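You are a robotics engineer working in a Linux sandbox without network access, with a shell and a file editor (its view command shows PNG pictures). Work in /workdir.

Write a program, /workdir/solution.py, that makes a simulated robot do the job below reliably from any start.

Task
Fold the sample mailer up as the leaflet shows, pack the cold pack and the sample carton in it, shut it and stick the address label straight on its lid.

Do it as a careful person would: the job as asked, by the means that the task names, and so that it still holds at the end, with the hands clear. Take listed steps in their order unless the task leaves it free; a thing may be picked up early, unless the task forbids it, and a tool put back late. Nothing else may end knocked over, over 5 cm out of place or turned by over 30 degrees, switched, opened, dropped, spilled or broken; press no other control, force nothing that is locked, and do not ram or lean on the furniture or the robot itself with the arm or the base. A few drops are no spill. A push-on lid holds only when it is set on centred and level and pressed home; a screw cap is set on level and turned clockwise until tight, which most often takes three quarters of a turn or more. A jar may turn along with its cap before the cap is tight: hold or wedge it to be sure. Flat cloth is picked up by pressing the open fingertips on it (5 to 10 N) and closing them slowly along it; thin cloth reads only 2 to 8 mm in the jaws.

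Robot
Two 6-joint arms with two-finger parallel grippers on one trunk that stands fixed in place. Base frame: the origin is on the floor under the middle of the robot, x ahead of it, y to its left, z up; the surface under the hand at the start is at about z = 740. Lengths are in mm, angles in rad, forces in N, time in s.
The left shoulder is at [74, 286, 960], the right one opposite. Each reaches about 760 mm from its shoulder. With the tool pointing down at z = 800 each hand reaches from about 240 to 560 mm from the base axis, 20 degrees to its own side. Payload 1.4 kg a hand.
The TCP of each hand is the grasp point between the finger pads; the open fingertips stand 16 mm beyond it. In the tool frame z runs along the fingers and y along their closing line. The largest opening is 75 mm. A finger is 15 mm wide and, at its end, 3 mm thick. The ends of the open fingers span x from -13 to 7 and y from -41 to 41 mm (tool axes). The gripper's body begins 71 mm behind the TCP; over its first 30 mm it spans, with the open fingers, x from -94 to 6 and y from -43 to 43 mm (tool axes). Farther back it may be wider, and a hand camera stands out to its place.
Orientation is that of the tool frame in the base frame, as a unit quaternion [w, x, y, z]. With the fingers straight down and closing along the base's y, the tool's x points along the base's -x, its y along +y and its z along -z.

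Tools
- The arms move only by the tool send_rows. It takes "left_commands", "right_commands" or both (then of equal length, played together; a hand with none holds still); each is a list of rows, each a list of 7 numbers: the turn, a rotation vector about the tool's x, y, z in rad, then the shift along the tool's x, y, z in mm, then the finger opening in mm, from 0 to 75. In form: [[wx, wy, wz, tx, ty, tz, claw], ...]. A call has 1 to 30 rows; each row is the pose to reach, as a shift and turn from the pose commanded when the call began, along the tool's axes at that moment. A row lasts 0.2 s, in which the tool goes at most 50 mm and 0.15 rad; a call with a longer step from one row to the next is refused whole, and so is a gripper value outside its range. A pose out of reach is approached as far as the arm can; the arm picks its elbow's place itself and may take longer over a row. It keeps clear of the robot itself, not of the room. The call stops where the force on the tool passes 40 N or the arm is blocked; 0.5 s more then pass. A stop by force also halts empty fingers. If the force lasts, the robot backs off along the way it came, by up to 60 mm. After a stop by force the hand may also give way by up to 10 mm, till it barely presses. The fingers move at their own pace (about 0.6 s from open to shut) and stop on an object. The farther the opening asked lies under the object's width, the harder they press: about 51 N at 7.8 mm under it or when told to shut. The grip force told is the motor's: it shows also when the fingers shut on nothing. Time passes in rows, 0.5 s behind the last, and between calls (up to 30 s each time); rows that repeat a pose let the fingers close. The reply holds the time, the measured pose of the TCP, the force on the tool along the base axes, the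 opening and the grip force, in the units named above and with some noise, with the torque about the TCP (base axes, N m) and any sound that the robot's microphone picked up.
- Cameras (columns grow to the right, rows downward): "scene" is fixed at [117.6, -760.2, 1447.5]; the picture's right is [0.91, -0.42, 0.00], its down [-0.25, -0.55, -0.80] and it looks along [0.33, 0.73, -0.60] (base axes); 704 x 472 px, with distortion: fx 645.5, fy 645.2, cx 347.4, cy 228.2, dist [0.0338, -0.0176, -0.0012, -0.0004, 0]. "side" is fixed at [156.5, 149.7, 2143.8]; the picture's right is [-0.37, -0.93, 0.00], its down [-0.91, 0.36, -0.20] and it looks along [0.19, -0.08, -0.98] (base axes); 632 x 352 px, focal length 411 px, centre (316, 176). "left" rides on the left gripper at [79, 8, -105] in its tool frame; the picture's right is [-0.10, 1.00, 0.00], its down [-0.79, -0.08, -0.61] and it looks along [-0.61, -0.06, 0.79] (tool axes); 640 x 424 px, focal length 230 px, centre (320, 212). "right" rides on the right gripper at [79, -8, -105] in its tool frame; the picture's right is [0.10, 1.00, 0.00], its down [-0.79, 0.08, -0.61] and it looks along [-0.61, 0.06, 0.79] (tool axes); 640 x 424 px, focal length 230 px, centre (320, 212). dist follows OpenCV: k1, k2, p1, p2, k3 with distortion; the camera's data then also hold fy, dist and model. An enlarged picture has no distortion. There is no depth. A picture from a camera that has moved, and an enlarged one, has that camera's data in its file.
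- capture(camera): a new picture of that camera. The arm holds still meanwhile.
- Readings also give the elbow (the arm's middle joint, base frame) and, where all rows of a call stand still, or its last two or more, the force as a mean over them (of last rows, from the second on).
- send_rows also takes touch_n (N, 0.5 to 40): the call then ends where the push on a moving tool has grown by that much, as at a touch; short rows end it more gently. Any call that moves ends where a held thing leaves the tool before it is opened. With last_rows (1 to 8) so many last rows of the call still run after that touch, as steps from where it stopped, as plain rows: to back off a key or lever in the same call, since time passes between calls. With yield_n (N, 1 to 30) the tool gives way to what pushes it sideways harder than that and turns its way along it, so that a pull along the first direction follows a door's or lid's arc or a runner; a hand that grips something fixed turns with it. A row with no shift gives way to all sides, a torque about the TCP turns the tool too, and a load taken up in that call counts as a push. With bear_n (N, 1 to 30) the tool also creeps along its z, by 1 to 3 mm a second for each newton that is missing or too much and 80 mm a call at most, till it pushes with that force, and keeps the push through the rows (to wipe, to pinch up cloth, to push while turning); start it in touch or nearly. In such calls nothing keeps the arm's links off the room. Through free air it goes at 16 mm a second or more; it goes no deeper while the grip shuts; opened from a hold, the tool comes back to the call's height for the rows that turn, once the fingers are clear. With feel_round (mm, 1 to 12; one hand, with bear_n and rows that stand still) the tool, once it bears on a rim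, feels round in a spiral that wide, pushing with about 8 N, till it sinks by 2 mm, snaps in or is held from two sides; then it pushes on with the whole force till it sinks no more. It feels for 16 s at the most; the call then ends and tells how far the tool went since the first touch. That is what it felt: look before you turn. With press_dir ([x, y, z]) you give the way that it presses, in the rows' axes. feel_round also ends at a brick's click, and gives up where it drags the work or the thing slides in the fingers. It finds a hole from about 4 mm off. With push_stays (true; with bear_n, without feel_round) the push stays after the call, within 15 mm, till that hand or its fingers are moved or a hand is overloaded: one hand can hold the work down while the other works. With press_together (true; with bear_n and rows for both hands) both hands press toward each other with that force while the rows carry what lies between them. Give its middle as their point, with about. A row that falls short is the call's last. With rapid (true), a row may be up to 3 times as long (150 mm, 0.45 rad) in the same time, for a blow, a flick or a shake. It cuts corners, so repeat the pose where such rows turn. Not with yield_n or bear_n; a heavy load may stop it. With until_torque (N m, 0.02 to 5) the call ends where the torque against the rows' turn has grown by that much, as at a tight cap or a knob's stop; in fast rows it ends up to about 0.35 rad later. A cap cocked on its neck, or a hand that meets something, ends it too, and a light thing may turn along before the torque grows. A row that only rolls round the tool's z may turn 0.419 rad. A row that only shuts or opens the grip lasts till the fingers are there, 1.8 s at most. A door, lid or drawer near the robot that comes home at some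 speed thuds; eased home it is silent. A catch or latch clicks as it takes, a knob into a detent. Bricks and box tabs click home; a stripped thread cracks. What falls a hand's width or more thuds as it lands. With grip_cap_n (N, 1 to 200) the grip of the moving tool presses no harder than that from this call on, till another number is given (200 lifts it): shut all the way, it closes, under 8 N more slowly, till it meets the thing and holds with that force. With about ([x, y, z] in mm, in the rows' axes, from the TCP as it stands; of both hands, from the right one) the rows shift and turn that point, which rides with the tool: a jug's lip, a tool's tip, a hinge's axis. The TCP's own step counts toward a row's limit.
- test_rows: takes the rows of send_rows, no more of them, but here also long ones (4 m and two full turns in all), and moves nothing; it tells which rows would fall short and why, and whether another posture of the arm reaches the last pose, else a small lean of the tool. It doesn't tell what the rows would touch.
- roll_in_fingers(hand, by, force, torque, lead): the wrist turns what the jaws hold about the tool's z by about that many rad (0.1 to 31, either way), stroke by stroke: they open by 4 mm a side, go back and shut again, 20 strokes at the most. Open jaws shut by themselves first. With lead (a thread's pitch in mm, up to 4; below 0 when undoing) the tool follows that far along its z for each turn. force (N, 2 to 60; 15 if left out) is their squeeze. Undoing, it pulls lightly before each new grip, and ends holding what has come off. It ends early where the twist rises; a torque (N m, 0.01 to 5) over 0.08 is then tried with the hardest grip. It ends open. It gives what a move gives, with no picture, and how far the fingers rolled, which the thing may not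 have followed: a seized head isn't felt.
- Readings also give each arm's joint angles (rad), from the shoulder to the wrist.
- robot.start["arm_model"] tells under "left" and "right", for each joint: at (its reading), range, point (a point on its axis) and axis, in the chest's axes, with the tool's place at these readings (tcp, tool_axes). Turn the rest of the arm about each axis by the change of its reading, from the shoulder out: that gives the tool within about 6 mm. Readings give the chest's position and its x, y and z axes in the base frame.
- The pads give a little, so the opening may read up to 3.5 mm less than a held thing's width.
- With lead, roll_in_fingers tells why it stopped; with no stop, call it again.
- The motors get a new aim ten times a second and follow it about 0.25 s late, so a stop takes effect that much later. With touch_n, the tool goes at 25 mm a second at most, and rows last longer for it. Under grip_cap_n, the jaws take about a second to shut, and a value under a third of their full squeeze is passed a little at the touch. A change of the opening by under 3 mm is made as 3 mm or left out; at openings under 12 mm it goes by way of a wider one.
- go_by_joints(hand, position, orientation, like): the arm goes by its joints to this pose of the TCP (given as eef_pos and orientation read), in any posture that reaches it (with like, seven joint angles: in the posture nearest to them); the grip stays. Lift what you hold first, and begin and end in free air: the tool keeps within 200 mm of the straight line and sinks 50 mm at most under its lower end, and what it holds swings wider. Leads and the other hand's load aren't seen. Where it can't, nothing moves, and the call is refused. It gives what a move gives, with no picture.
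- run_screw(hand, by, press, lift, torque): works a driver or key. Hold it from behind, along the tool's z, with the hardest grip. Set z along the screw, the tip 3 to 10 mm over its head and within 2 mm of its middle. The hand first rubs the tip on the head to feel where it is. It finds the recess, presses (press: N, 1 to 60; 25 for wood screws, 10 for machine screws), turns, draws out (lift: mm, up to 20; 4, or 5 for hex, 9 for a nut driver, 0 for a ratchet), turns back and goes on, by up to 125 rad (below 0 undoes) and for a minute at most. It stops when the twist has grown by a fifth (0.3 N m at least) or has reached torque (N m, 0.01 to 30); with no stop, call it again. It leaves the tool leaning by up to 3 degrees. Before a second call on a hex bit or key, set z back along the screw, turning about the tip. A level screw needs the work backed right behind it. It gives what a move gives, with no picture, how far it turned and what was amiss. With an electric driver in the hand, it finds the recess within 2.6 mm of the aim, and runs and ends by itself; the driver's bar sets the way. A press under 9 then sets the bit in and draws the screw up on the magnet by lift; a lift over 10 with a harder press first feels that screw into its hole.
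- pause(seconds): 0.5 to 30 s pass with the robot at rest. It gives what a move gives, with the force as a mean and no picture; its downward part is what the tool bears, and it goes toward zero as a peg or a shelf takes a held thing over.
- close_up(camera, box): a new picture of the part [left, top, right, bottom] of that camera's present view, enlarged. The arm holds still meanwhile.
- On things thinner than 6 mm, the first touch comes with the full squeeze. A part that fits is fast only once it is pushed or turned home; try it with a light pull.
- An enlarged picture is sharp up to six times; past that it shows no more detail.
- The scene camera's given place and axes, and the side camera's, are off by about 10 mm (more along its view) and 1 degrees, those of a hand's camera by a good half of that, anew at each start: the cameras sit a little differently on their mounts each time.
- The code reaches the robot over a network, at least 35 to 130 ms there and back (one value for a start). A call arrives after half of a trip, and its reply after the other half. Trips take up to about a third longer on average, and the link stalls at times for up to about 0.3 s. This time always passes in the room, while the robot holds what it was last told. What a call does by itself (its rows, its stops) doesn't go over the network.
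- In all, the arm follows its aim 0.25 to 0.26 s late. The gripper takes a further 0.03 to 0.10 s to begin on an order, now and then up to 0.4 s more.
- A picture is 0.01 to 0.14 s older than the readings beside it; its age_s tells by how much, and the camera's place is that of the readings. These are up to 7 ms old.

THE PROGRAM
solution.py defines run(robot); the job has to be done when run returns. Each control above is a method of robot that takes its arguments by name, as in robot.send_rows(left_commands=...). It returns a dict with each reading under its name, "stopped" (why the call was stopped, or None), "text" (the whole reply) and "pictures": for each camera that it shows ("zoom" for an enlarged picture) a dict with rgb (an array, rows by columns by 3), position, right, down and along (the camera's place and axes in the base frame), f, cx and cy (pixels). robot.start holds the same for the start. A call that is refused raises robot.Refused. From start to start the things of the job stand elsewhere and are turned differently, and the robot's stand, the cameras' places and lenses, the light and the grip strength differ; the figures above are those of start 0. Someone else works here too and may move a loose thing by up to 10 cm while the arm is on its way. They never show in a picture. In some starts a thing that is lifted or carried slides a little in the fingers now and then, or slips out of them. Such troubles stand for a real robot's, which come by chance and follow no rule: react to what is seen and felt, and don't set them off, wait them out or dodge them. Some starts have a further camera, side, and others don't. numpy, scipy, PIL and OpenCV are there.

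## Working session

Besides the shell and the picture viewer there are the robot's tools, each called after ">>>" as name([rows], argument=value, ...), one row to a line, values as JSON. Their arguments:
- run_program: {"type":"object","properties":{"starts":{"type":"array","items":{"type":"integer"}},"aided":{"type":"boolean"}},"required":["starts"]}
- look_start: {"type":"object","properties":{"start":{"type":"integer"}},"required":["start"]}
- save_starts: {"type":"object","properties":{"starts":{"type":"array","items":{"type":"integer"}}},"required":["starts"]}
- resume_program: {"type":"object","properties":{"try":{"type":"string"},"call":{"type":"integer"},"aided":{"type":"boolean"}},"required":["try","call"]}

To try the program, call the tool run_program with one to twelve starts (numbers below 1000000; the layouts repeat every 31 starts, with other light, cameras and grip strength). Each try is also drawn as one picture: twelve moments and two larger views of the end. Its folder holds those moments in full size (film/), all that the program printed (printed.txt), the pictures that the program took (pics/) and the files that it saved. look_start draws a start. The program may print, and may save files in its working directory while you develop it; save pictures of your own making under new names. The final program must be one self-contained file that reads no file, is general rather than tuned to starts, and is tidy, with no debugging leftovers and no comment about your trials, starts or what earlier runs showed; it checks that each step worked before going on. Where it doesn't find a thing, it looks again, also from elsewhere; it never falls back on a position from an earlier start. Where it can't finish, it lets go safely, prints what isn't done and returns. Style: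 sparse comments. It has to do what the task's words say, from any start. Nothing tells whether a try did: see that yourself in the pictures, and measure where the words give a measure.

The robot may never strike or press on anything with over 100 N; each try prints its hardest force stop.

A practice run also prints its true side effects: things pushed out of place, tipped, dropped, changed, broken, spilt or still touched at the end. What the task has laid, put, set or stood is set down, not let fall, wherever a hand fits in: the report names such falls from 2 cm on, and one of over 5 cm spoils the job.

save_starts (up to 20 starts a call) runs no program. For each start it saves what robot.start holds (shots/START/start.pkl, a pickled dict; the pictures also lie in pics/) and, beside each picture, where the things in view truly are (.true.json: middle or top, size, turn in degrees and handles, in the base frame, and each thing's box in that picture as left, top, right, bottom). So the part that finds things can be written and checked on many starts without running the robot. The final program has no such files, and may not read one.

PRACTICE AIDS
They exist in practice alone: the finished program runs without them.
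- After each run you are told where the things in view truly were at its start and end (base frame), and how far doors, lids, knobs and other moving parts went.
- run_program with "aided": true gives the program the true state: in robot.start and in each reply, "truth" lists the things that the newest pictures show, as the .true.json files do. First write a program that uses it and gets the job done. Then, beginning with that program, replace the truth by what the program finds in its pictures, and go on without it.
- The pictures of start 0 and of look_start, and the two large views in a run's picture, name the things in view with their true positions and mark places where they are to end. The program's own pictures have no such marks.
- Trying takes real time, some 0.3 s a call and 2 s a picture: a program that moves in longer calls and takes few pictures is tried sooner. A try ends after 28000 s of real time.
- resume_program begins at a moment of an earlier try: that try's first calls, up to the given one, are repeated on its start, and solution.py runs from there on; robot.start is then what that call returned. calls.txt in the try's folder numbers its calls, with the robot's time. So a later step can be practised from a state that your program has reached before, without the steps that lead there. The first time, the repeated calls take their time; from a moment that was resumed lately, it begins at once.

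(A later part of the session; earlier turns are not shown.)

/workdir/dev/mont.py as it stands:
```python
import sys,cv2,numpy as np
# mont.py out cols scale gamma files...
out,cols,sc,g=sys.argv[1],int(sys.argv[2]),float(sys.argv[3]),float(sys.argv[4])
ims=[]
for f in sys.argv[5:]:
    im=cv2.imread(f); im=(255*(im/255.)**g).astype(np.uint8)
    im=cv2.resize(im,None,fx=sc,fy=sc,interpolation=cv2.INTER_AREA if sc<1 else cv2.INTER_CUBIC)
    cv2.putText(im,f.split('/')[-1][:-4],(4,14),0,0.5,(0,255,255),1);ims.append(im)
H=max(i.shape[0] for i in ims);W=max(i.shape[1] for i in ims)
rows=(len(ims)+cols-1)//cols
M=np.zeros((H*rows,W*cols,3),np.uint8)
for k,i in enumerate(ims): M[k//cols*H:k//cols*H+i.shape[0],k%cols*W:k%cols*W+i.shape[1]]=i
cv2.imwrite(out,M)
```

```bash
cd /workdir && P=runs/109_start98/pics; for n in 588 589 590 597 598 599 613 614 615 624 625 626; do echo $n $(cat $P/${n}_zoom.json | cut -c1-220); done; python dev/mont.py tmp/m1.png 3 0.75 0.7 $P/588_zoom.png $P/589_zoom.png $P/590_zoom.png $P/597_zoom.png $P/598_zoom.png $P/599_zoom.png $P/624_zoom.png $P/625_zoom.png $P/626_zoom.png
```

```text
588 {"position": [236.9, 87.9, 901.2], "right": [0.0479, 0.9852, -0.1643], "down": [0.4217, 0.1292, 0.8974], "along": [0.9055, -0.1123, -0.4093], "f": 230.1, "cx": 320.0, "cy": 212.0, "age_s": 0.121}
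589 {"position": [918.0, -342.3, 1458.0], "right": [0.6928, 0.7211, 0.0], "down": [0.501, -0.4814, -0.7192], "along": [-0.5186, 0.4983, -0.6948], "f": 1397.9, "cx": 392.6, "cy": 305.8, "age_s": 0.126}
590 {"position": [309.7, 275.5, 1793.0], "right": [-0.3931, -0.9195, 0.0], "down": [-0.9017, 0.3855, -0.1957], "along": [0.18, -0.0769, -0.9807], "f": 1186.1, "cx": 188.4, "cy": 106.6, "age_s": 0.11}
597 {"position": [344.9, 179.6, 994.7], "right": [0.9985, -0.044, -0.0322], "down": [-0.0139, -0.7762, 0.6303], "along": [-0.0528, -0.6289, -0.7757], "f": 230.1, "cx": 320.0, "cy": 212.0, "age_s": 0.128}
598 {"position": [918.0, -342.3, 1458.0], "right": [0.6928, 0.7211, 0.0], "down": [0.501, -0.4814, -0.7192], "along": [-0.5186, 0.4983, -0.6948], "f": 1397.9, "cx": 392.6, "cy": 305.8, "age_s": 0.114}
599 {"position": [309.7, 275.5, 1793.0], "right": [-0.3931, -0.9195, 0.0], "down": [-0.9017, 0.3855, -0.1957], "along": [0.18, -0.0769, -0.9807], "f": 1186.1, "cx": 188.4, "cy": 106.6, "age_s": 0.111}
613 {"position": [239.6, 132.0, 902.1], "right": [0.0382, 0.991, 0.1286], "down": [0.4176, -0.1328, 0.8989], "along": [0.9078, 0.0193, -0.4189], "f": 230.1, "cx": 320.0, "cy": 212.0, "age_s": 0.12}
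614 {"position": [918.0, -342.3, 1458.0], "right": [0.6928, 0.7211, 0.0], "down": [0.501, -0.4814, -0.7192], "along": [-0.5186, 0.4983, -0.6948], "f": 1397.9, "cx": 392.6, "cy": 305.8, "age_s": 0.105}
615 {"position": [309.7, 275.5, 1793.0], "right": [-0.3931, -0.9195, 0.0], "down": [-0.9017, 0.3855, -0.1957], "along": [0.18, -0.0769, -0.9807], "f": 1186.1, "cx": 188.4, "cy": 106.6, "age_s": 0.102}
624 {"position": [345.0, 179.0, 995.0], "right": [0.9987, -0.0438, -0.0276], "down": [-0.0166, -0.7755, 0.6311], "along": [-0.0491, -0.6298, -0.7752], "f": 230.1, "cx": 320.0, "cy": 212.0, "age_s": 0.121}
625 {"position": [918.0, -342.3, 1458.0], "right": [0.6928, 0.7211, 0.0], "down": [0.501, -0.4814, -0.7192], "along": [-0.5186, 0.4983, -0.6948], "f": 1397.9, "cx": 392.6, "cy": 305.8, "age_s": 0.129}
626 {"position": [309.7, 275.5, 1793.0], "right": [-0.3931, -0.9195, 0.0], "down": [-0.9017, 0.3855, -0.1957], "along": [0.18, -0.0769, -0.9807], "f": 1186.1, "cx": 188.4, "cy": 106.6, "age_s": 0.116}
```

View /workdir/tmp/m1.png

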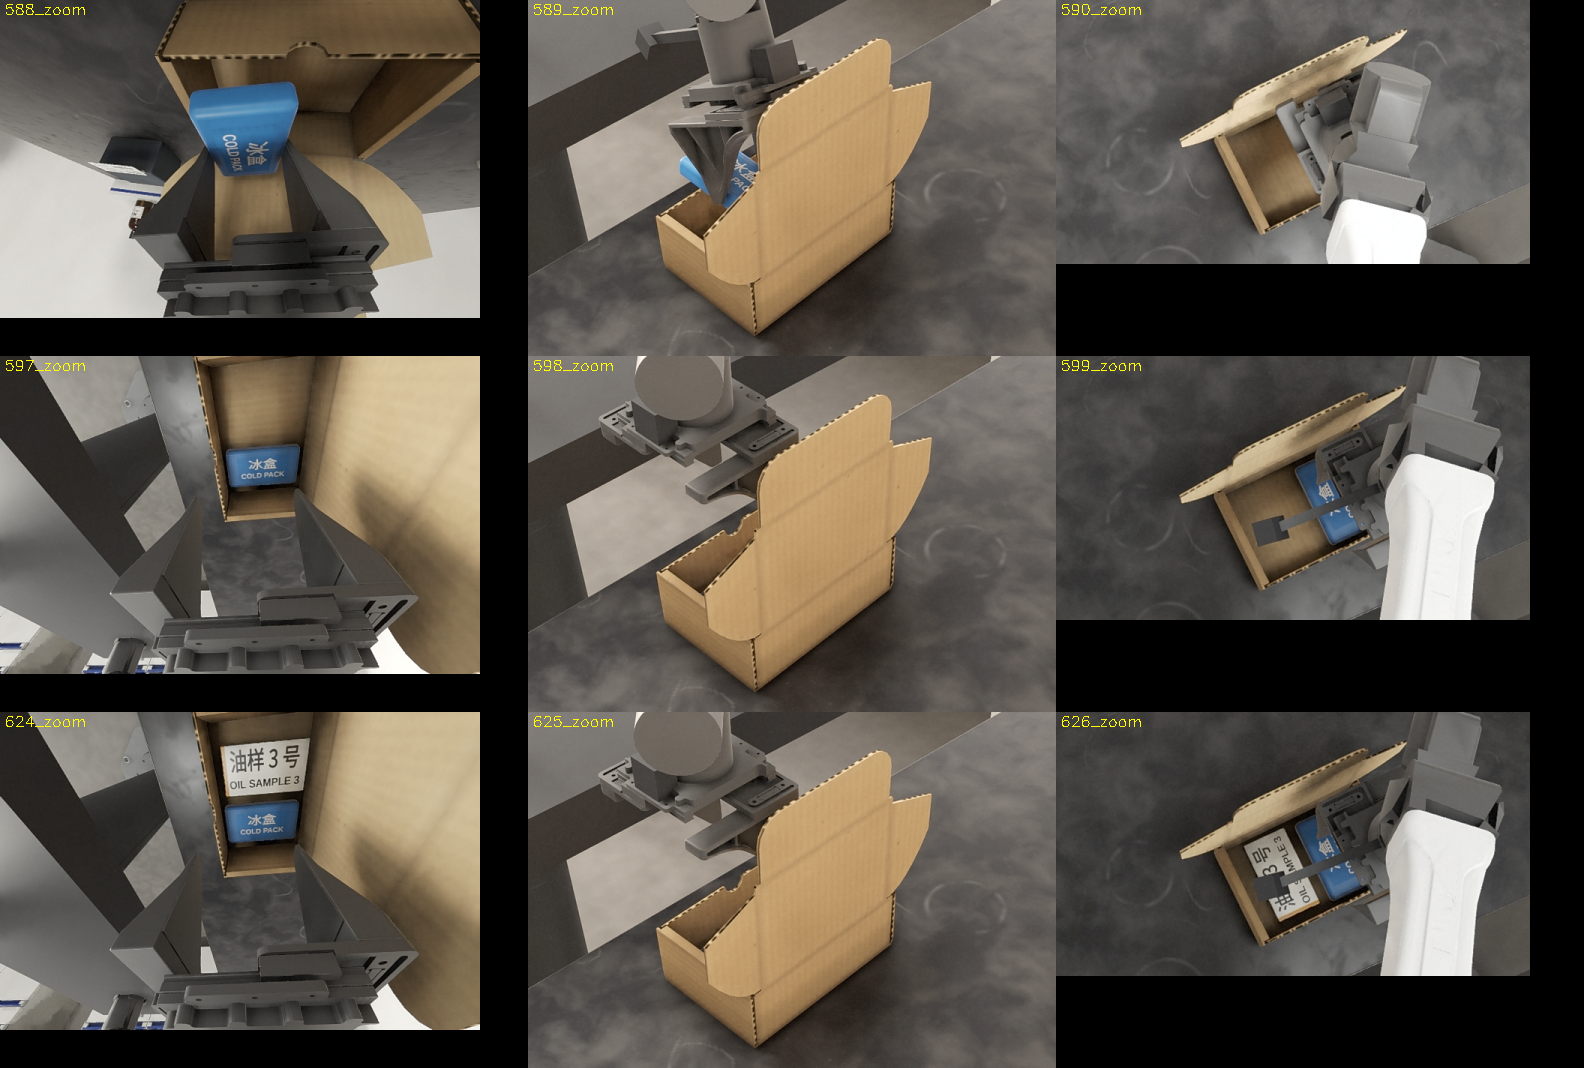

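```bash
cd /workdir && R=runs/109_start128; ls $R/pics | grep png | awk -F_ '$1>=380' | tr '\n' ' '; echo; tail -75 $R/calls.txt | awk '{printf "%s:%s:%s ", $1,$2,$4}'; ls $R/film
```

```text
384_zoom.png 385_zoom.png 386_zoom.png 387_zoom.png 398_zoom.png 399_zoom.png 400_zoom.png 401_zoom.png 409_zoom.png 410_zoom.png 411_zoom.png 412_zoom.png 420_zoom.png 421_zoom.png 422_zoom.png 423_zoom.png 436_zoom.png 437_zoom.png 438_zoom.png 439_zoom.png 451_zoom.png 452_zoom.png 453_zoom.png 454_zoom.png 461_zoom.png 462_zoom.png 463_zoom.png 464_zoom.png 470_zoom.png 471_zoom.png 472_zoom.png 473_zoom.png 501_zoom.png 502_zoom.png 503_zoom.png 504_zoom.png 518_zoom.png 519_zoom.png 520_zoom.png 521_zoom.png 526_zoom.png 527_zoom.png 528_zoom.png 529_zoom.png 
409:784.6:send_rows 410:790.2:send_rows 411:794.0:send_rows 412:797.7:send_rows 413:797.8:close_up 414:797.8:close_up 415:797.9:close_up 416:798.0:close_up 417:804.6:send_rows 418:806.3:send_rows 419:808.7:send_rows 420:810.5:send_rows 421:810.6:close_up 422:810.6:close_up 423:810.7:close_up 424:810.8:close_up 425:816.4:send_rows 426:818.8:send_rows 427:820.1:send_rows 428:822.1:send_rows 429:823.5:send_rows 430:825.9:send_rows 431:828.9:send_rows 432:831.1:send_rows 433:833.4:send_rows 434:836.2:send_rows 435:838.2:send_rows 436:840.4:send_rows 437:843.1:send_rows 438:845.9:send_rows 439:847.9:send_rows 440:850.1:send_rows 441:852.9:send_rows 442:855.6:send_rows 443:857.6:send_rows 444:859.8:send_rows 445:862.6:send_rows 446:865.4:send_rows 447:867.3:send_rows 448:869.1:send_rows 449:873.3:send_rows 450:877.0:send_rows 451:877.1:close_up 452:877.2:close_up 453:877.2:close_up 454:877.3:close_up 455:881.9:send_rows 456:883.0:send_rows 457:884.0:send_rows 458:885.0:send_rows 459:886.0:send_rows 460:888.6:send_rows 461:890.6:send_rows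 462:891.4:go_by_joints 463:892.7:send_rows 464:893.8:send_rows 465:895.0:send_rows 466:896.9:send_rows 467:897.0:close_up 468:897.1:close_up 469:897.1:close_up 470:897.2:close_up 471:899.3:send_rows 472:900.5:send_rows 473:901.7:send_rows 474:903.6:send_rows 475:903.6:close_up 476:903.7:close_up 477:903.8:close_up 478:903.9:close_up 479:907.9:send_rows 480:913.2:send_rows 481:914.0:go_by_joints 482:919.7:send_rows 483:920.7:send_rows 00_0s.png
01_42s.png
02_72s.png
03_104s.png
04_162s.png
05_208s.png
06_291s.png
07_370s.png
08_516s.png
09_725s.png
10_805s.png
11_921s.png
```

View /workdir/runs/109_start128/film.png

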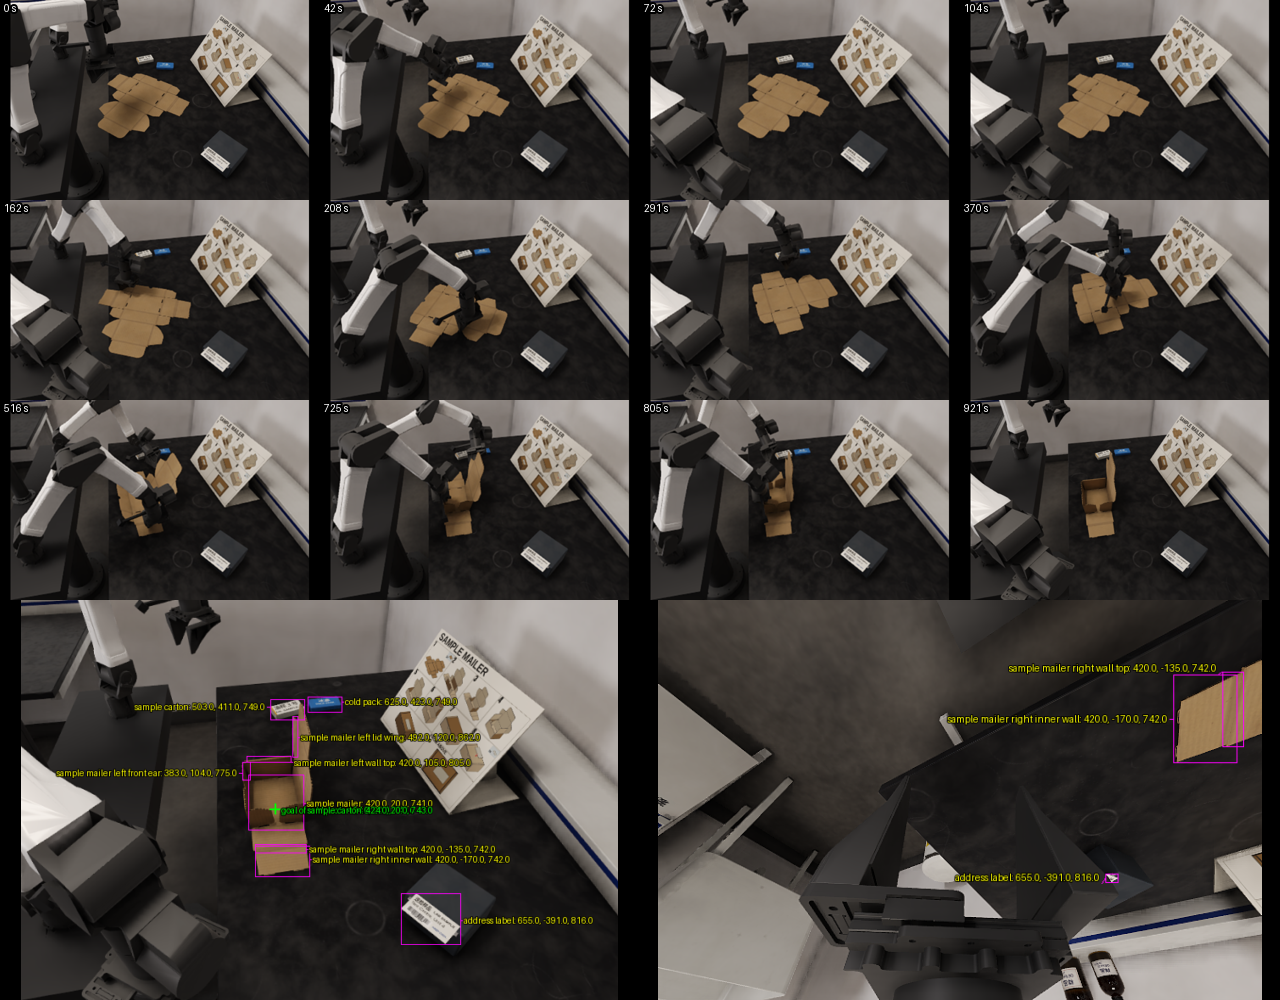

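```bash
cd /workdir && P=runs/109_start128/pics; python dev/mont.py tmp/m1.png 4 0.62 0.7 $P/461_zoom.png $P/462_zoom.png $P/463_zoom.png $P/464_zoom.png $P/470_zoom.png $P/471_zoom.png $P/472_zoom.png $P/473_zoom.png $P/501_zoom.png $P/502_zoom.png $P/503_zoom.png $P/504_zoom.png $P/518_zoom.png $P/519_zoom.png $P/520_zoom.png $P/521_zoom.png $P/526_zoom.png $P/527_zoom.png $P/528_zoom.png $P/529_zoom.png
```

```text
(no output)
```

View /workdir/tmp/m1.png

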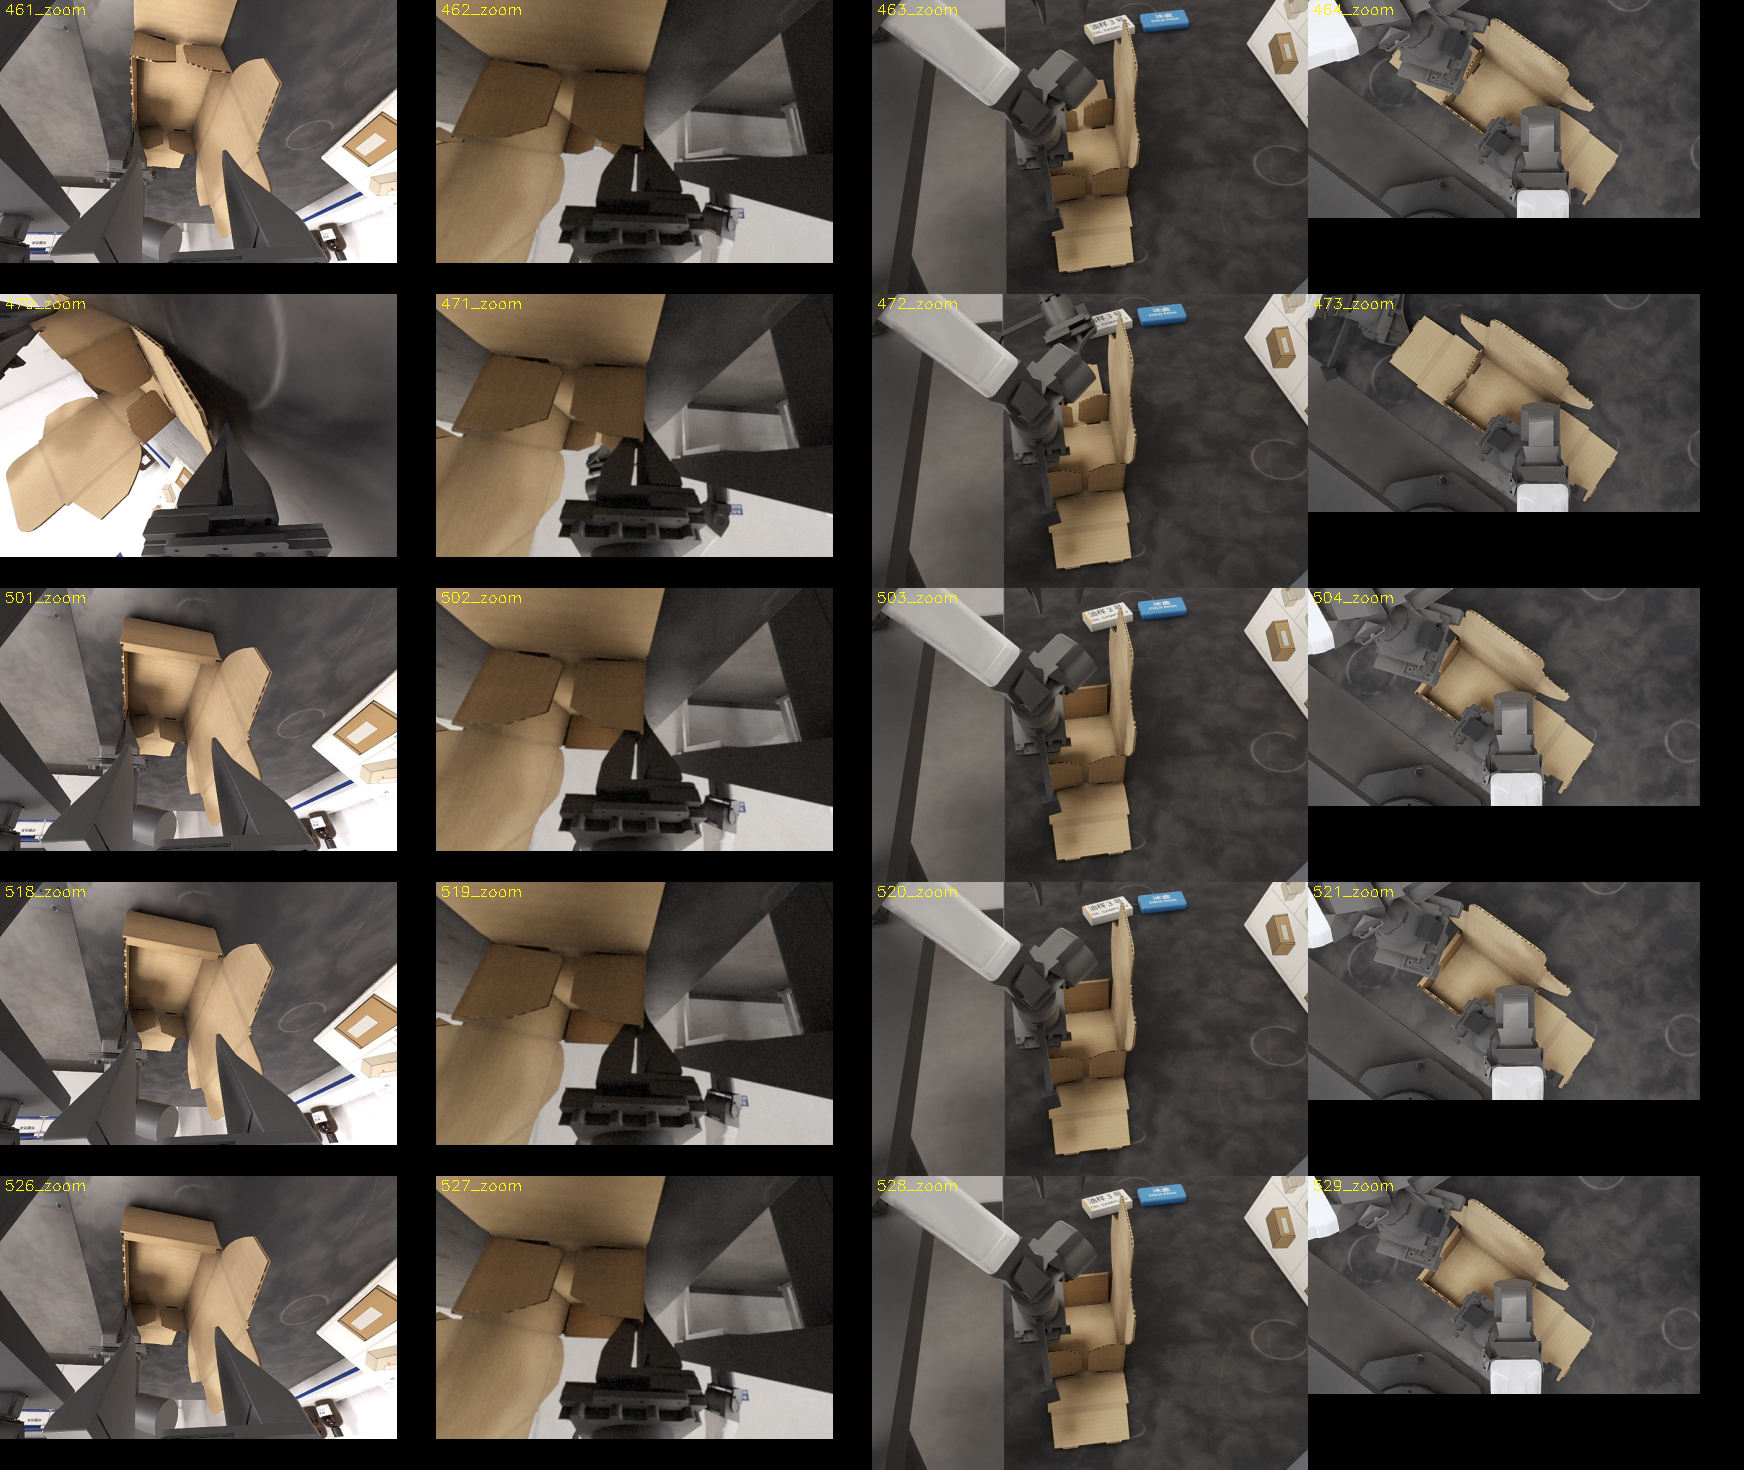

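```bash
cd /workdir && P=runs/109_start128/pics; python - <<'EOF'
import cv2,numpy as np
P='runs/109_start128/pics/'
def c(n,box,s):
    im=cv2.imread(P+n+'_zoom.png');x0,y0,x1,y1=box
    im=cv2.resize(im[y0:y1,x0:x1],None,fx=s,fy=s,interpolation=cv2.INTER_CUBIC);return (255*(im/255.)**.7).astype(np.uint8)
A=[c('461',(170,10,420,210),2.4),c('501',(170,10,420,210),2.4),c('526',(170,10,420,210),2.4)]
B=[c('463',(230,90,480,290),2.4),c('503',(230,90,480,290),2.4),c('528',(230,90,480,290),2.4)]
cv2.imwrite('tmp/m1.png',np.vstack([np.hstack(A),np.hstack(B)]))
EOF
```

```text
(no output)
```

View /workdir/tmp/m1.png

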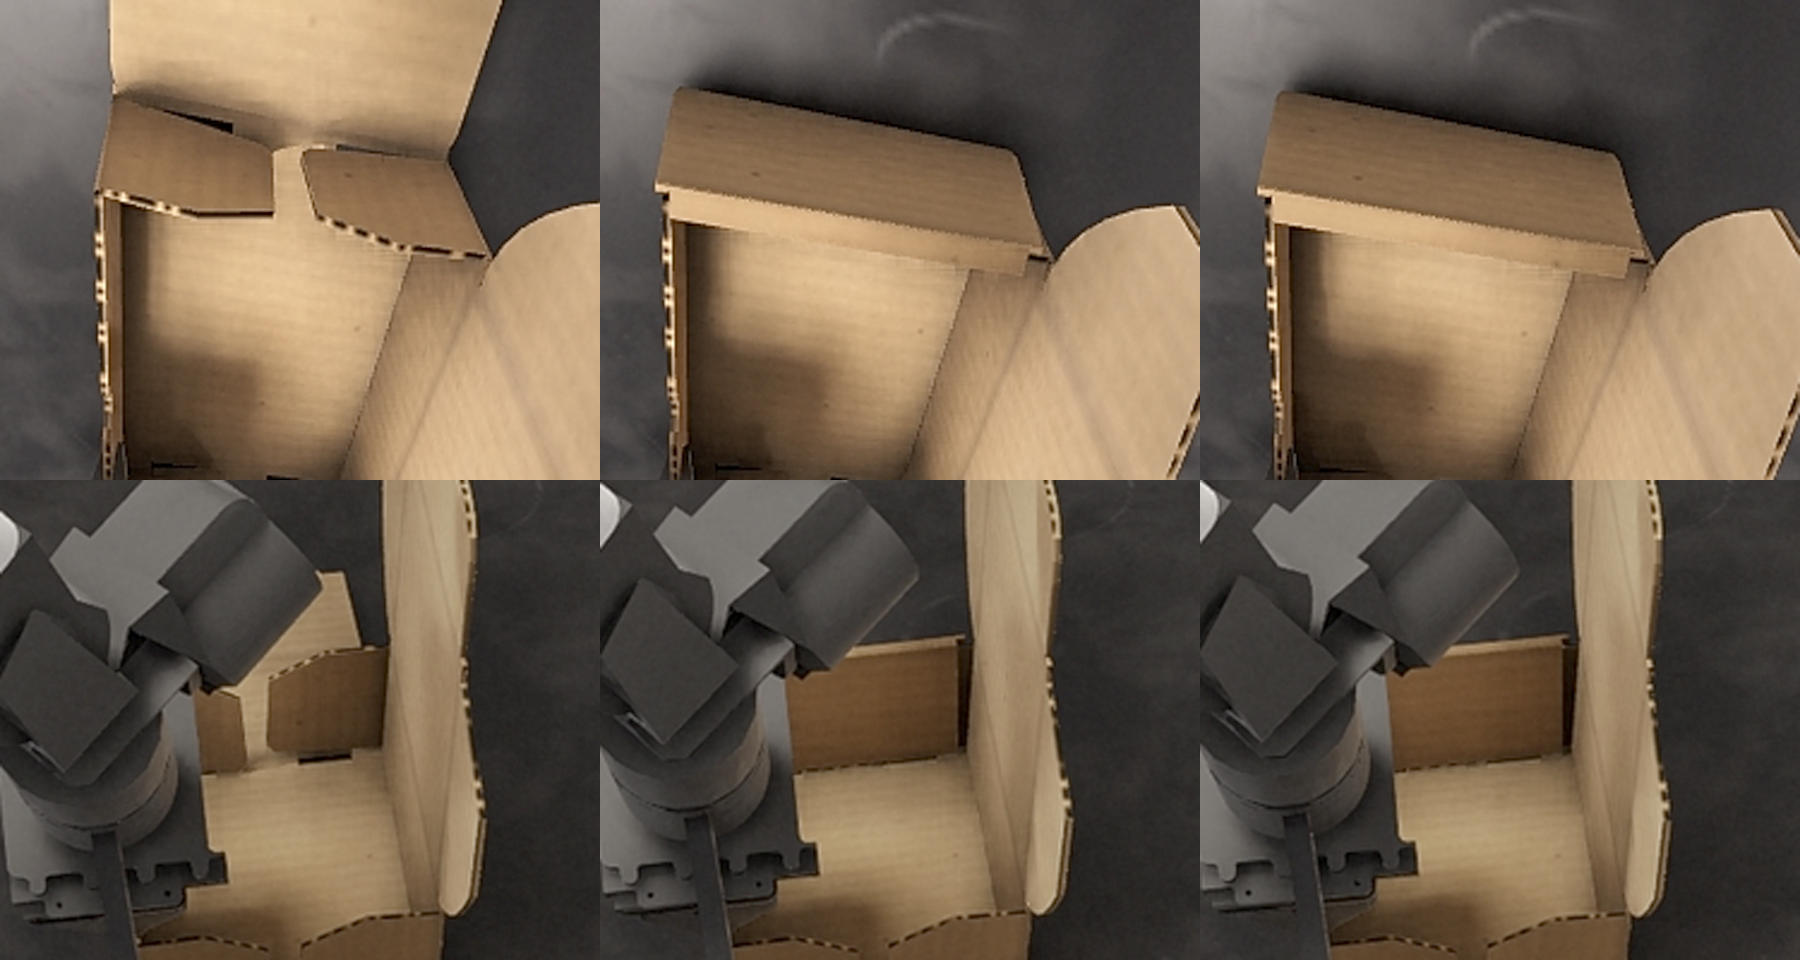

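```bash
cd /workdir && grep -h -E "press_top<roll_side\b|press_top" runs/09*_start*/log.txt runs/10[0-7]_start*/log.txt | grep -v "^   m" | grep -v "look.*share" | cut -c1-200 | sort | uniq -c | sort -rn | head -20; echo; for d in runs/09[5-9]_start* runs/10[0-7]_start*; do [ -f $d/log.txt ] && echo $d $(awk '/> seat_tabs/{n=0;f=1} f&&/^   m[0-9]+ seat_tabs/{n++} f&&/gaps/{printf "%d ",n;f=0}' $d/log.txt); done | tail -60
```

```text
      1   [453] press_top ['heard: click, click'] click, click

runs/095_start15
runs/095_start20
runs/095_start21
runs/095_start5
runs/096_start1
runs/096_start10
runs/096_start6
runs/096_start7
runs/097_start1 17
runs/097_start13 15 3
runs/097_start20 3 3
runs/097_start9 7 3
runs/098_start0
runs/098_start3
runs/099_start1 3 3
runs/099_start13 3 3
runs/099_start20 3 7
runs/099_start9 3 3
runs/100_start38 3 3
runs/100_start39 7 3
runs/100_start46 3 3
runs/100_start53 3 3
runs/100_start59 7 3
runs/100_start60 3 7
runs/101_start60
runs/102_start60
runs/103_start62 3 3
runs/103_start64 3 3
runs/103_start65 3 3
runs/103_start66 7 3
runs/103_start68 3 3
runs/103_start71 3 7
runs/103_start72 3 7
runs/103_start73 3 3
runs/103_start74 3 3
runs/103_start80 3 3
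runs/103_start83 3 3
runs/103_start88 7 3
runs/104_start60
runs/105_start60
runs/106_start60
runs/107_start34 3 3
runs/107_start36 7 3
runs/107_start40 7 7
runs/107_start45 3 3
runs/107_start47 3 3
runs/107_start48 7 3
runs/107_start50 7 3
runs/107_start54 7 3
runs/107_start55 7 3
runs/107_start56 3 7
runs/107_start58 7 3
runs/107_start61 3 3
```

```bash
cd /workdir && cat src/f_way.py; sed -n 1,142p src/f_room.py
```

```text
# ---------------------------------------------------------------- ways through free air

def solid(T, low, high):
    """A box between two corners in the frame T: the inverse of its middle's pose, and its half sizes."""
    low, high = vec(*low), vec(*high)
    return inv(T @ shift(*(low + high) / 2)), abs(high - low) / 2


BEAM = solid(np.eye(4), (-75, -436, 805), (170, 436, 865))
TRUNK = [(BEAM[0], BEAM[1] + 11)] + [solid(shift(*shoulder(hand)), (-62, -62, -100), (62, 62, 50)) for hand in HANDS]
TABLETOP = solid(np.eye(4), (0, -900, 600), (1200, 900, TABLE))


def mailer_solids(M, angles):
    panels = [solid(M @ frame(name, angles), (*outline.min(0), 0), (*outline.max(0), CARD))
              for name, (*_, outline) in PANELS.items()]
    return panels + [solid(M, (-88, -59, 0), (88, 59, 63))] if angles["lid"] > 80 else panels


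def body(hand, q, points):
    """Points of the tip frame, and some on the wrist and forearm, in the base frame."""
    frames = links(hand, q)[0]
    wrist = [(x, y, z) for x in (230, 325) for y in (-38, 38) for z in (220, 290, 360)]
    forearm = [(x, y, z) for x in range(50, 250, 45) for y in (-35, 35) for z in (290, 360)]
    return np.vstack([tf(frames[-1] @ pose(DOWN, (221, 0, 67.7)), points), tf(frames[3], wrist), tf(frames[2], forearm)])


def distances(points, solids):
    """For each cloud of points, its least distance from the boxes, negative inside."""
    least = np.full(points.shape[:-2], np.inf)
    for F, half in solids:
        d = abs(tf(F, points)) - half
        least = np.minimum(least, (np.linalg.norm(np.maximum(d, 0), axis=-1) + np.minimum(d.max(-1), 0)).min(-1))
    return least


def ease(hand, poses, solids, points):
    """1 where the joints, the arm and these points of the hand have ample room in all poses, under 0 where they have none."""
    joints = (min(margin(hand, T) for T in poses) - 0.05) / 0.3
    if joints < 0:
        return joints
    return min(1, joints, distances(np.array([body(hand, inverse(hand, T), points) for T in poses]), solids).min() / 25)


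def cheapest_way(hand, A, B, vias, clearance):
    """The postures on the best way from A over the vias to B, and what its tight spots cost."""
    nodes = np.array([posture(hand, A), posture(hand, B)] + [inverse(hand, T) for T in vias if margin(hand, T) > 0.08])
    room = clearance(nodes)
    kept = np.r_[0, 1, 2 + np.flatnonzero(room[2:] > min(20, room[:2].min() + 5))]
    nodes, room = nodes[kept], np.minimum(room[kept], 28)
    tips = np.array([forward(hand, q)[:3, 3] for q in nodes])
    length = np.maximum(np.linalg.norm(tips - tips[:, None], axis=-1), 250 * abs(nodes - nodes[:, None]).max(-1)) + 30
    tight = np.full(length.shape, np.nan)

    def tightness(i, j):
        count = int(length[i, j] / 18) + 2
        for s in np.linspace(0, 1, count)[count // 2 % 4::4], np.linspace(0, 1, count):
            wanted = np.minimum(28, 0.15 * length[i, j] * np.minimum(s, 1 - s) + np.where(s < 0.5, room[i], room[j]) - 3)
            total = 3 * count * np.mean(np.maximum(0, wanted - clearance(nodes[i] + np.outer(s, nodes[j] - nodes[i]))) ** 2)
            if total > 4000:
                break
        return total

    while True:
        before = dijkstra(length + np.nan_to_num(tight), indices=0, return_predecessors=True)[1]
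        way = [1]
        while way[0] != 0:
            way.insert(0, before[way[0]])
        fresh = [(i, j) for i, j in zip(way, way[1:]) if np.isnan(tight[i, j])]
        if not fresh:
            return nodes[way[1:]], tight[way[:-1], way[1:]].sum()
        i, j = fresh[0]
        tight[i, j] = tight[j, i] = tightness(i, j)


def plan_way(hand, A, B, solids, gap, load=None):
    """Poses to swing through from A to B that leave room to the solids, B the last."""
    points = hull(gap) if load is None else np.vstack([hull(gap), load])
    rng, nodes = np.random.default_rng(1), []
    near = [park(hand)] + [shift(dx, 0, dz) @ backed(T, back) for T in (A, B) for dx, dz, back in (
        (0, 0, 40), (0, 0, 90), (0, 40, 0), (0, 100, 0), (0, 180, 0), (-70, 40, 0), (0, 60, 60))]
    for count, spread in ((60, 80), (90, 120)):
        vias = [shift(*rng.normal((-20, 60 * SIDE[hand], 70), spread)) @ between(A, B, rng.uniform()) for _ in range(count)]
        nodes, tight = cheapest_way(hand, A, B, near + vias + [forward(hand, q) for q in nodes[:-1]],
                                    lambda postures: distances(np.array([body(hand, q, points) for q in postures]), solids))
        if tight < 500:
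            break
    return [forward(hand, q) for q in nodes]


# ---------------------------------------------------------------- the room

class Block:
    """An upright box on the table: its pose, its half sizes, its height."""

    def __init__(self, place, half, height):
        self.place, self.half, self.height = place, vec(*half), height

    def beside(self, P):
        """Level distances of points from it, negative inside."""
        d = abs((P[..., :2] - self.place[:2, 3]) @ self.place[:2, :2]) - self.half
        return np.linalg.norm(np.maximum(d, 0), axis=-1) + np.minimum(d.max(-1), 0)

    def solid(self):
        return solid(self.place, (*-self.half, -100), (*self.half, self.height))


class Room:
    """What the hands and the blank have to keep clear of."""

    def __init__(self):
        self.blocks = {"feeder": Block(flat(500, -340, 0), (270, 280), 80), "leaflet": Block(flat(800, 0, 0), (160, 500), 260)}
        self.edge, self.overhang, self.under = flat(250, 0, 0), [], None

    def inland(self, P):
        return (P - self.edge[:2, 3]) @ self.edge[:2, 0]

    def solids(self, but=None):
        return TRUNK + self.overhang + [block.solid() for name, block in self.blocks.items() if name != but]


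# ---------------------------------------------------------------- pushing the flat blank

CENTRE, SPREAD = vec(0, 58), 150.0
# Seats for a fingertip in the outline: the place, the open side, how far off it a push may point.
SEATS = [((0, -117), -90, 55), ((0, 298), 90, 10)] + [
    ((s * x, y), 90 + s * (side - 90), cone) for s in (-1, 1) for (x, y), side, cone in (
        ((147, -66), -45, 55), ((147, 66), 45, 55), ((103, 126), 20, 80), ((80, 238), 35, 45), ((200, -60), -90, 10),
        ((200, 60), 90, 10), ((226, 0), 0, 10), ((79, 262), 0, 10), ((138, 192), 0, 10), ((70, -127), -90, 10))]
RIM = edge_points([OUTLINE], 22, 4)[0]


def carried(states, points):
    """Points of the blank for states (x, y, yaw in rad)."""
    c, s = np.cos(states[..., 2:]), np.sin(states[..., 2:])
    return np.stack([states[..., :1] + c * points[..., 0] - s * points[..., 1],
                     states[..., 1:2] + s * points[..., 0] + c * points[..., 1]], -1)


def strokes():
    """Every push: its seat, the seat's open side, and the blank's path in its own frame."""
    seats, sides, paths = [], [], []
    for point, side, cone in SEATS:
        for off in np.linspace(-cone, cone, 3 + 2 * int(cone / 20)):
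            f, r = rz(side + 180 + off)[:2, 0], np.subtract(point, CENTRE)
            w = (r[0] * f[1] - r[1] * f[0]) / SPREAD ** 2 + 1e-7
            pole = CENTRE + vec(-f[1], f[0]) / w
            speed = abs(w) * np.linalg.norm(point - pole)
            for length in (10, 20, 35, 60, 100, 160, 240)[:7 if cone > 10 else 5]:
                a = np.linspace(0, 1, 7) * length * w / speed
                turned = carried(np.c_[0 * a, 0 * a, a], pole[None])[:, 0]
                seats.append(point), sides.append(rz(side)[:2, 0]), paths.append(np.c_[pole - turned, a])
    return np.array(seats, float), np.array(sides), np.array(paths)


def plan_strokes(room, M, goal, depth=5, width=30):
    """First strokes of the best ways found to push the blank from M to goal, the best one first."""
    seats, sides, paths = strokes()
    target = vec(*tf(goal, (*CENTRE, 0))[:2], np.radians(yaw_of(goal)))

    def crowding(states):
        rim = carried(states, RIM)
        total = np.maximum(0, 55 - room.inland(carried(states, CENTRE[None])[..., 0, :])) / 10
        for block in room.blocks.values():
            total = total + np.maximum(0, 14 - block.beside(rim).min(-1)) / (10 if block.height > 40 else 25)
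        return total

    def remainder(states):
        away = np.linalg.norm(carried(states, CENTRE[None])[..., 0, :] - target[:2], axis=-1)
        off = np.hypot(away, 150 * wrap(states[..., 2] - target[2], 2 * np.pi))
        return off / 60 + 1.5 * np.clip((off - 6) / 10, 0, 1)

    states, spent, first = vec(*M[:2, 3], np.radians(yaw_of(M)))[None], np.zeros(1), None
    least = np.full(len(paths), np.inf)
    for _ in range(depth):
        yaws = states[:, None, None, 2] + paths[..., 2]
        ways = np.concatenate([carried(states[:, None], paths[None, ..., :2]), yaws[..., None]], -1)
        tips = np.concatenate([carried(ways[:, :, 0], (seats + 24 * sides)[None, :, None]),
                               carried(ways[:, :, ::2], seats[None, :, None, None])[..., 0, :]], 2)
        reach = np.min([np.maximum(abs(np.linalg.norm(tips - shoulder(h)[:2], axis=-1) - 380).max(-1), 110) for h in HANDS], 0)
        fit = (reach < 190) & (room.inland(tips).min(-1) > 14) & (tips[..., 0].min(-1) > 228)
        for block in room.blocks.values():
            fit &= block.beside(tips).min(-1) > (50 if block.height > 40 else 24)
        node, stroke = np.nonzero(fit)
        ends = ways[node, stroke, -1]
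        cost = spent[node] + 0.6 + (reach[node, stroke] - 110) / 200
        kept = np.argsort(cost + remainder(ends))[:25 * width]
        node, stroke, ends, cost = node[kept], stroke[kept], ends[kept], cost[kept]
        cost += np.maximum(0, crowding(ways[node, stroke, 2::2]).max(-1) - 0.9 * crowding(states)[node])
        origin = stroke if first is None else first[node]
        np.minimum.at(least, origin, cost + remainder(ends))
        order = np.argsort(cost + remainder(ends))
        cells = np.round(ends[order] / (25, 25, 0.15))
        kept = order[np.sort(np.unique(cells, axis=0, return_index=True)[1])[:width]]
        states, spent, first = ends[kept], cost[kept], origin[kept]
    return [(seats[k], sides[k], paths[k]) for k in np.argsort(least)[:12] if np.isfinite(least[k])]


def reaching(hand, point, roll):
    """A tip pose at a point near the table, leaning outward as far as its distance asks."""
    d = point[:2] - shoulder(hand)[:2]
    return tool(point, np.degrees(np.arctan2(d[1], d[0])), np.clip((np.linalg.norm(d) - 370) / 5, 0, 42), roll)


def stroke_poses(room, M, seat, side, path):
    """The hand that suits a stroke best and its poses: above, down, seated, along. None if neither can."""
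    points = [(*(seat + 24 * side), 70), (*(seat + 24 * side), -1)] + [(*p, -1) for p in carried(path, seat[None])[:, 0]]
    options = []
    for hand in HANDS:
        for roll in range(-90, 91, 30):
            poses = [reaching(hand, p, roll) @ shift(3 * abs(roll) / 90, 0, 0) for p in tf(M, points)]
            if inverse(hand, poses[1]) is not None:
                far = np.linalg.norm(poses[4][:3, 3] - shoulder(hand))
                options.append((ease(hand, poses, room.solids(), hull(0)) - abs(roll) / 900 - far / 2000, hand, poses))
    return max((o for o in options if o[0] > -0.15), key=lambda o: o[0], default=(0, None, None))[1:]


def overlook(solids, hand, point, height=130):
    """A pose from which the hand's camera sees the point well, or None where there is no room for one."""
    d = point[:2] - shoulder(hand)[:2]
    options = [(-9, None)]
    for pitch in range(0, 46, 9):
        for turn in (0, -25, 25, -50, 50):
            T = tool((0, 0, 0), np.degrees(np.arctan2(d[1], d[0])) + turn, pitch)
            C = T @ camera_mount(hand)
            gaze = C[:3, 2] - 0.25 * C[:3, 1]
            T[:3, 3] = point + vec(0, 0, height) - (C[:3, 3] - gaze * (height + C[2, 3]) / gaze[2]) * (1, 1, 0)
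            if margin(hand, T) > 0.05 and distances(body(hand, inverse(hand, T), hull(60)), solids) > 25:
                options.append((ease(hand, [T], solids, hull(60)) - pitch / 150 - abs(turn) / 200, T))
    return best(options)[1]
```

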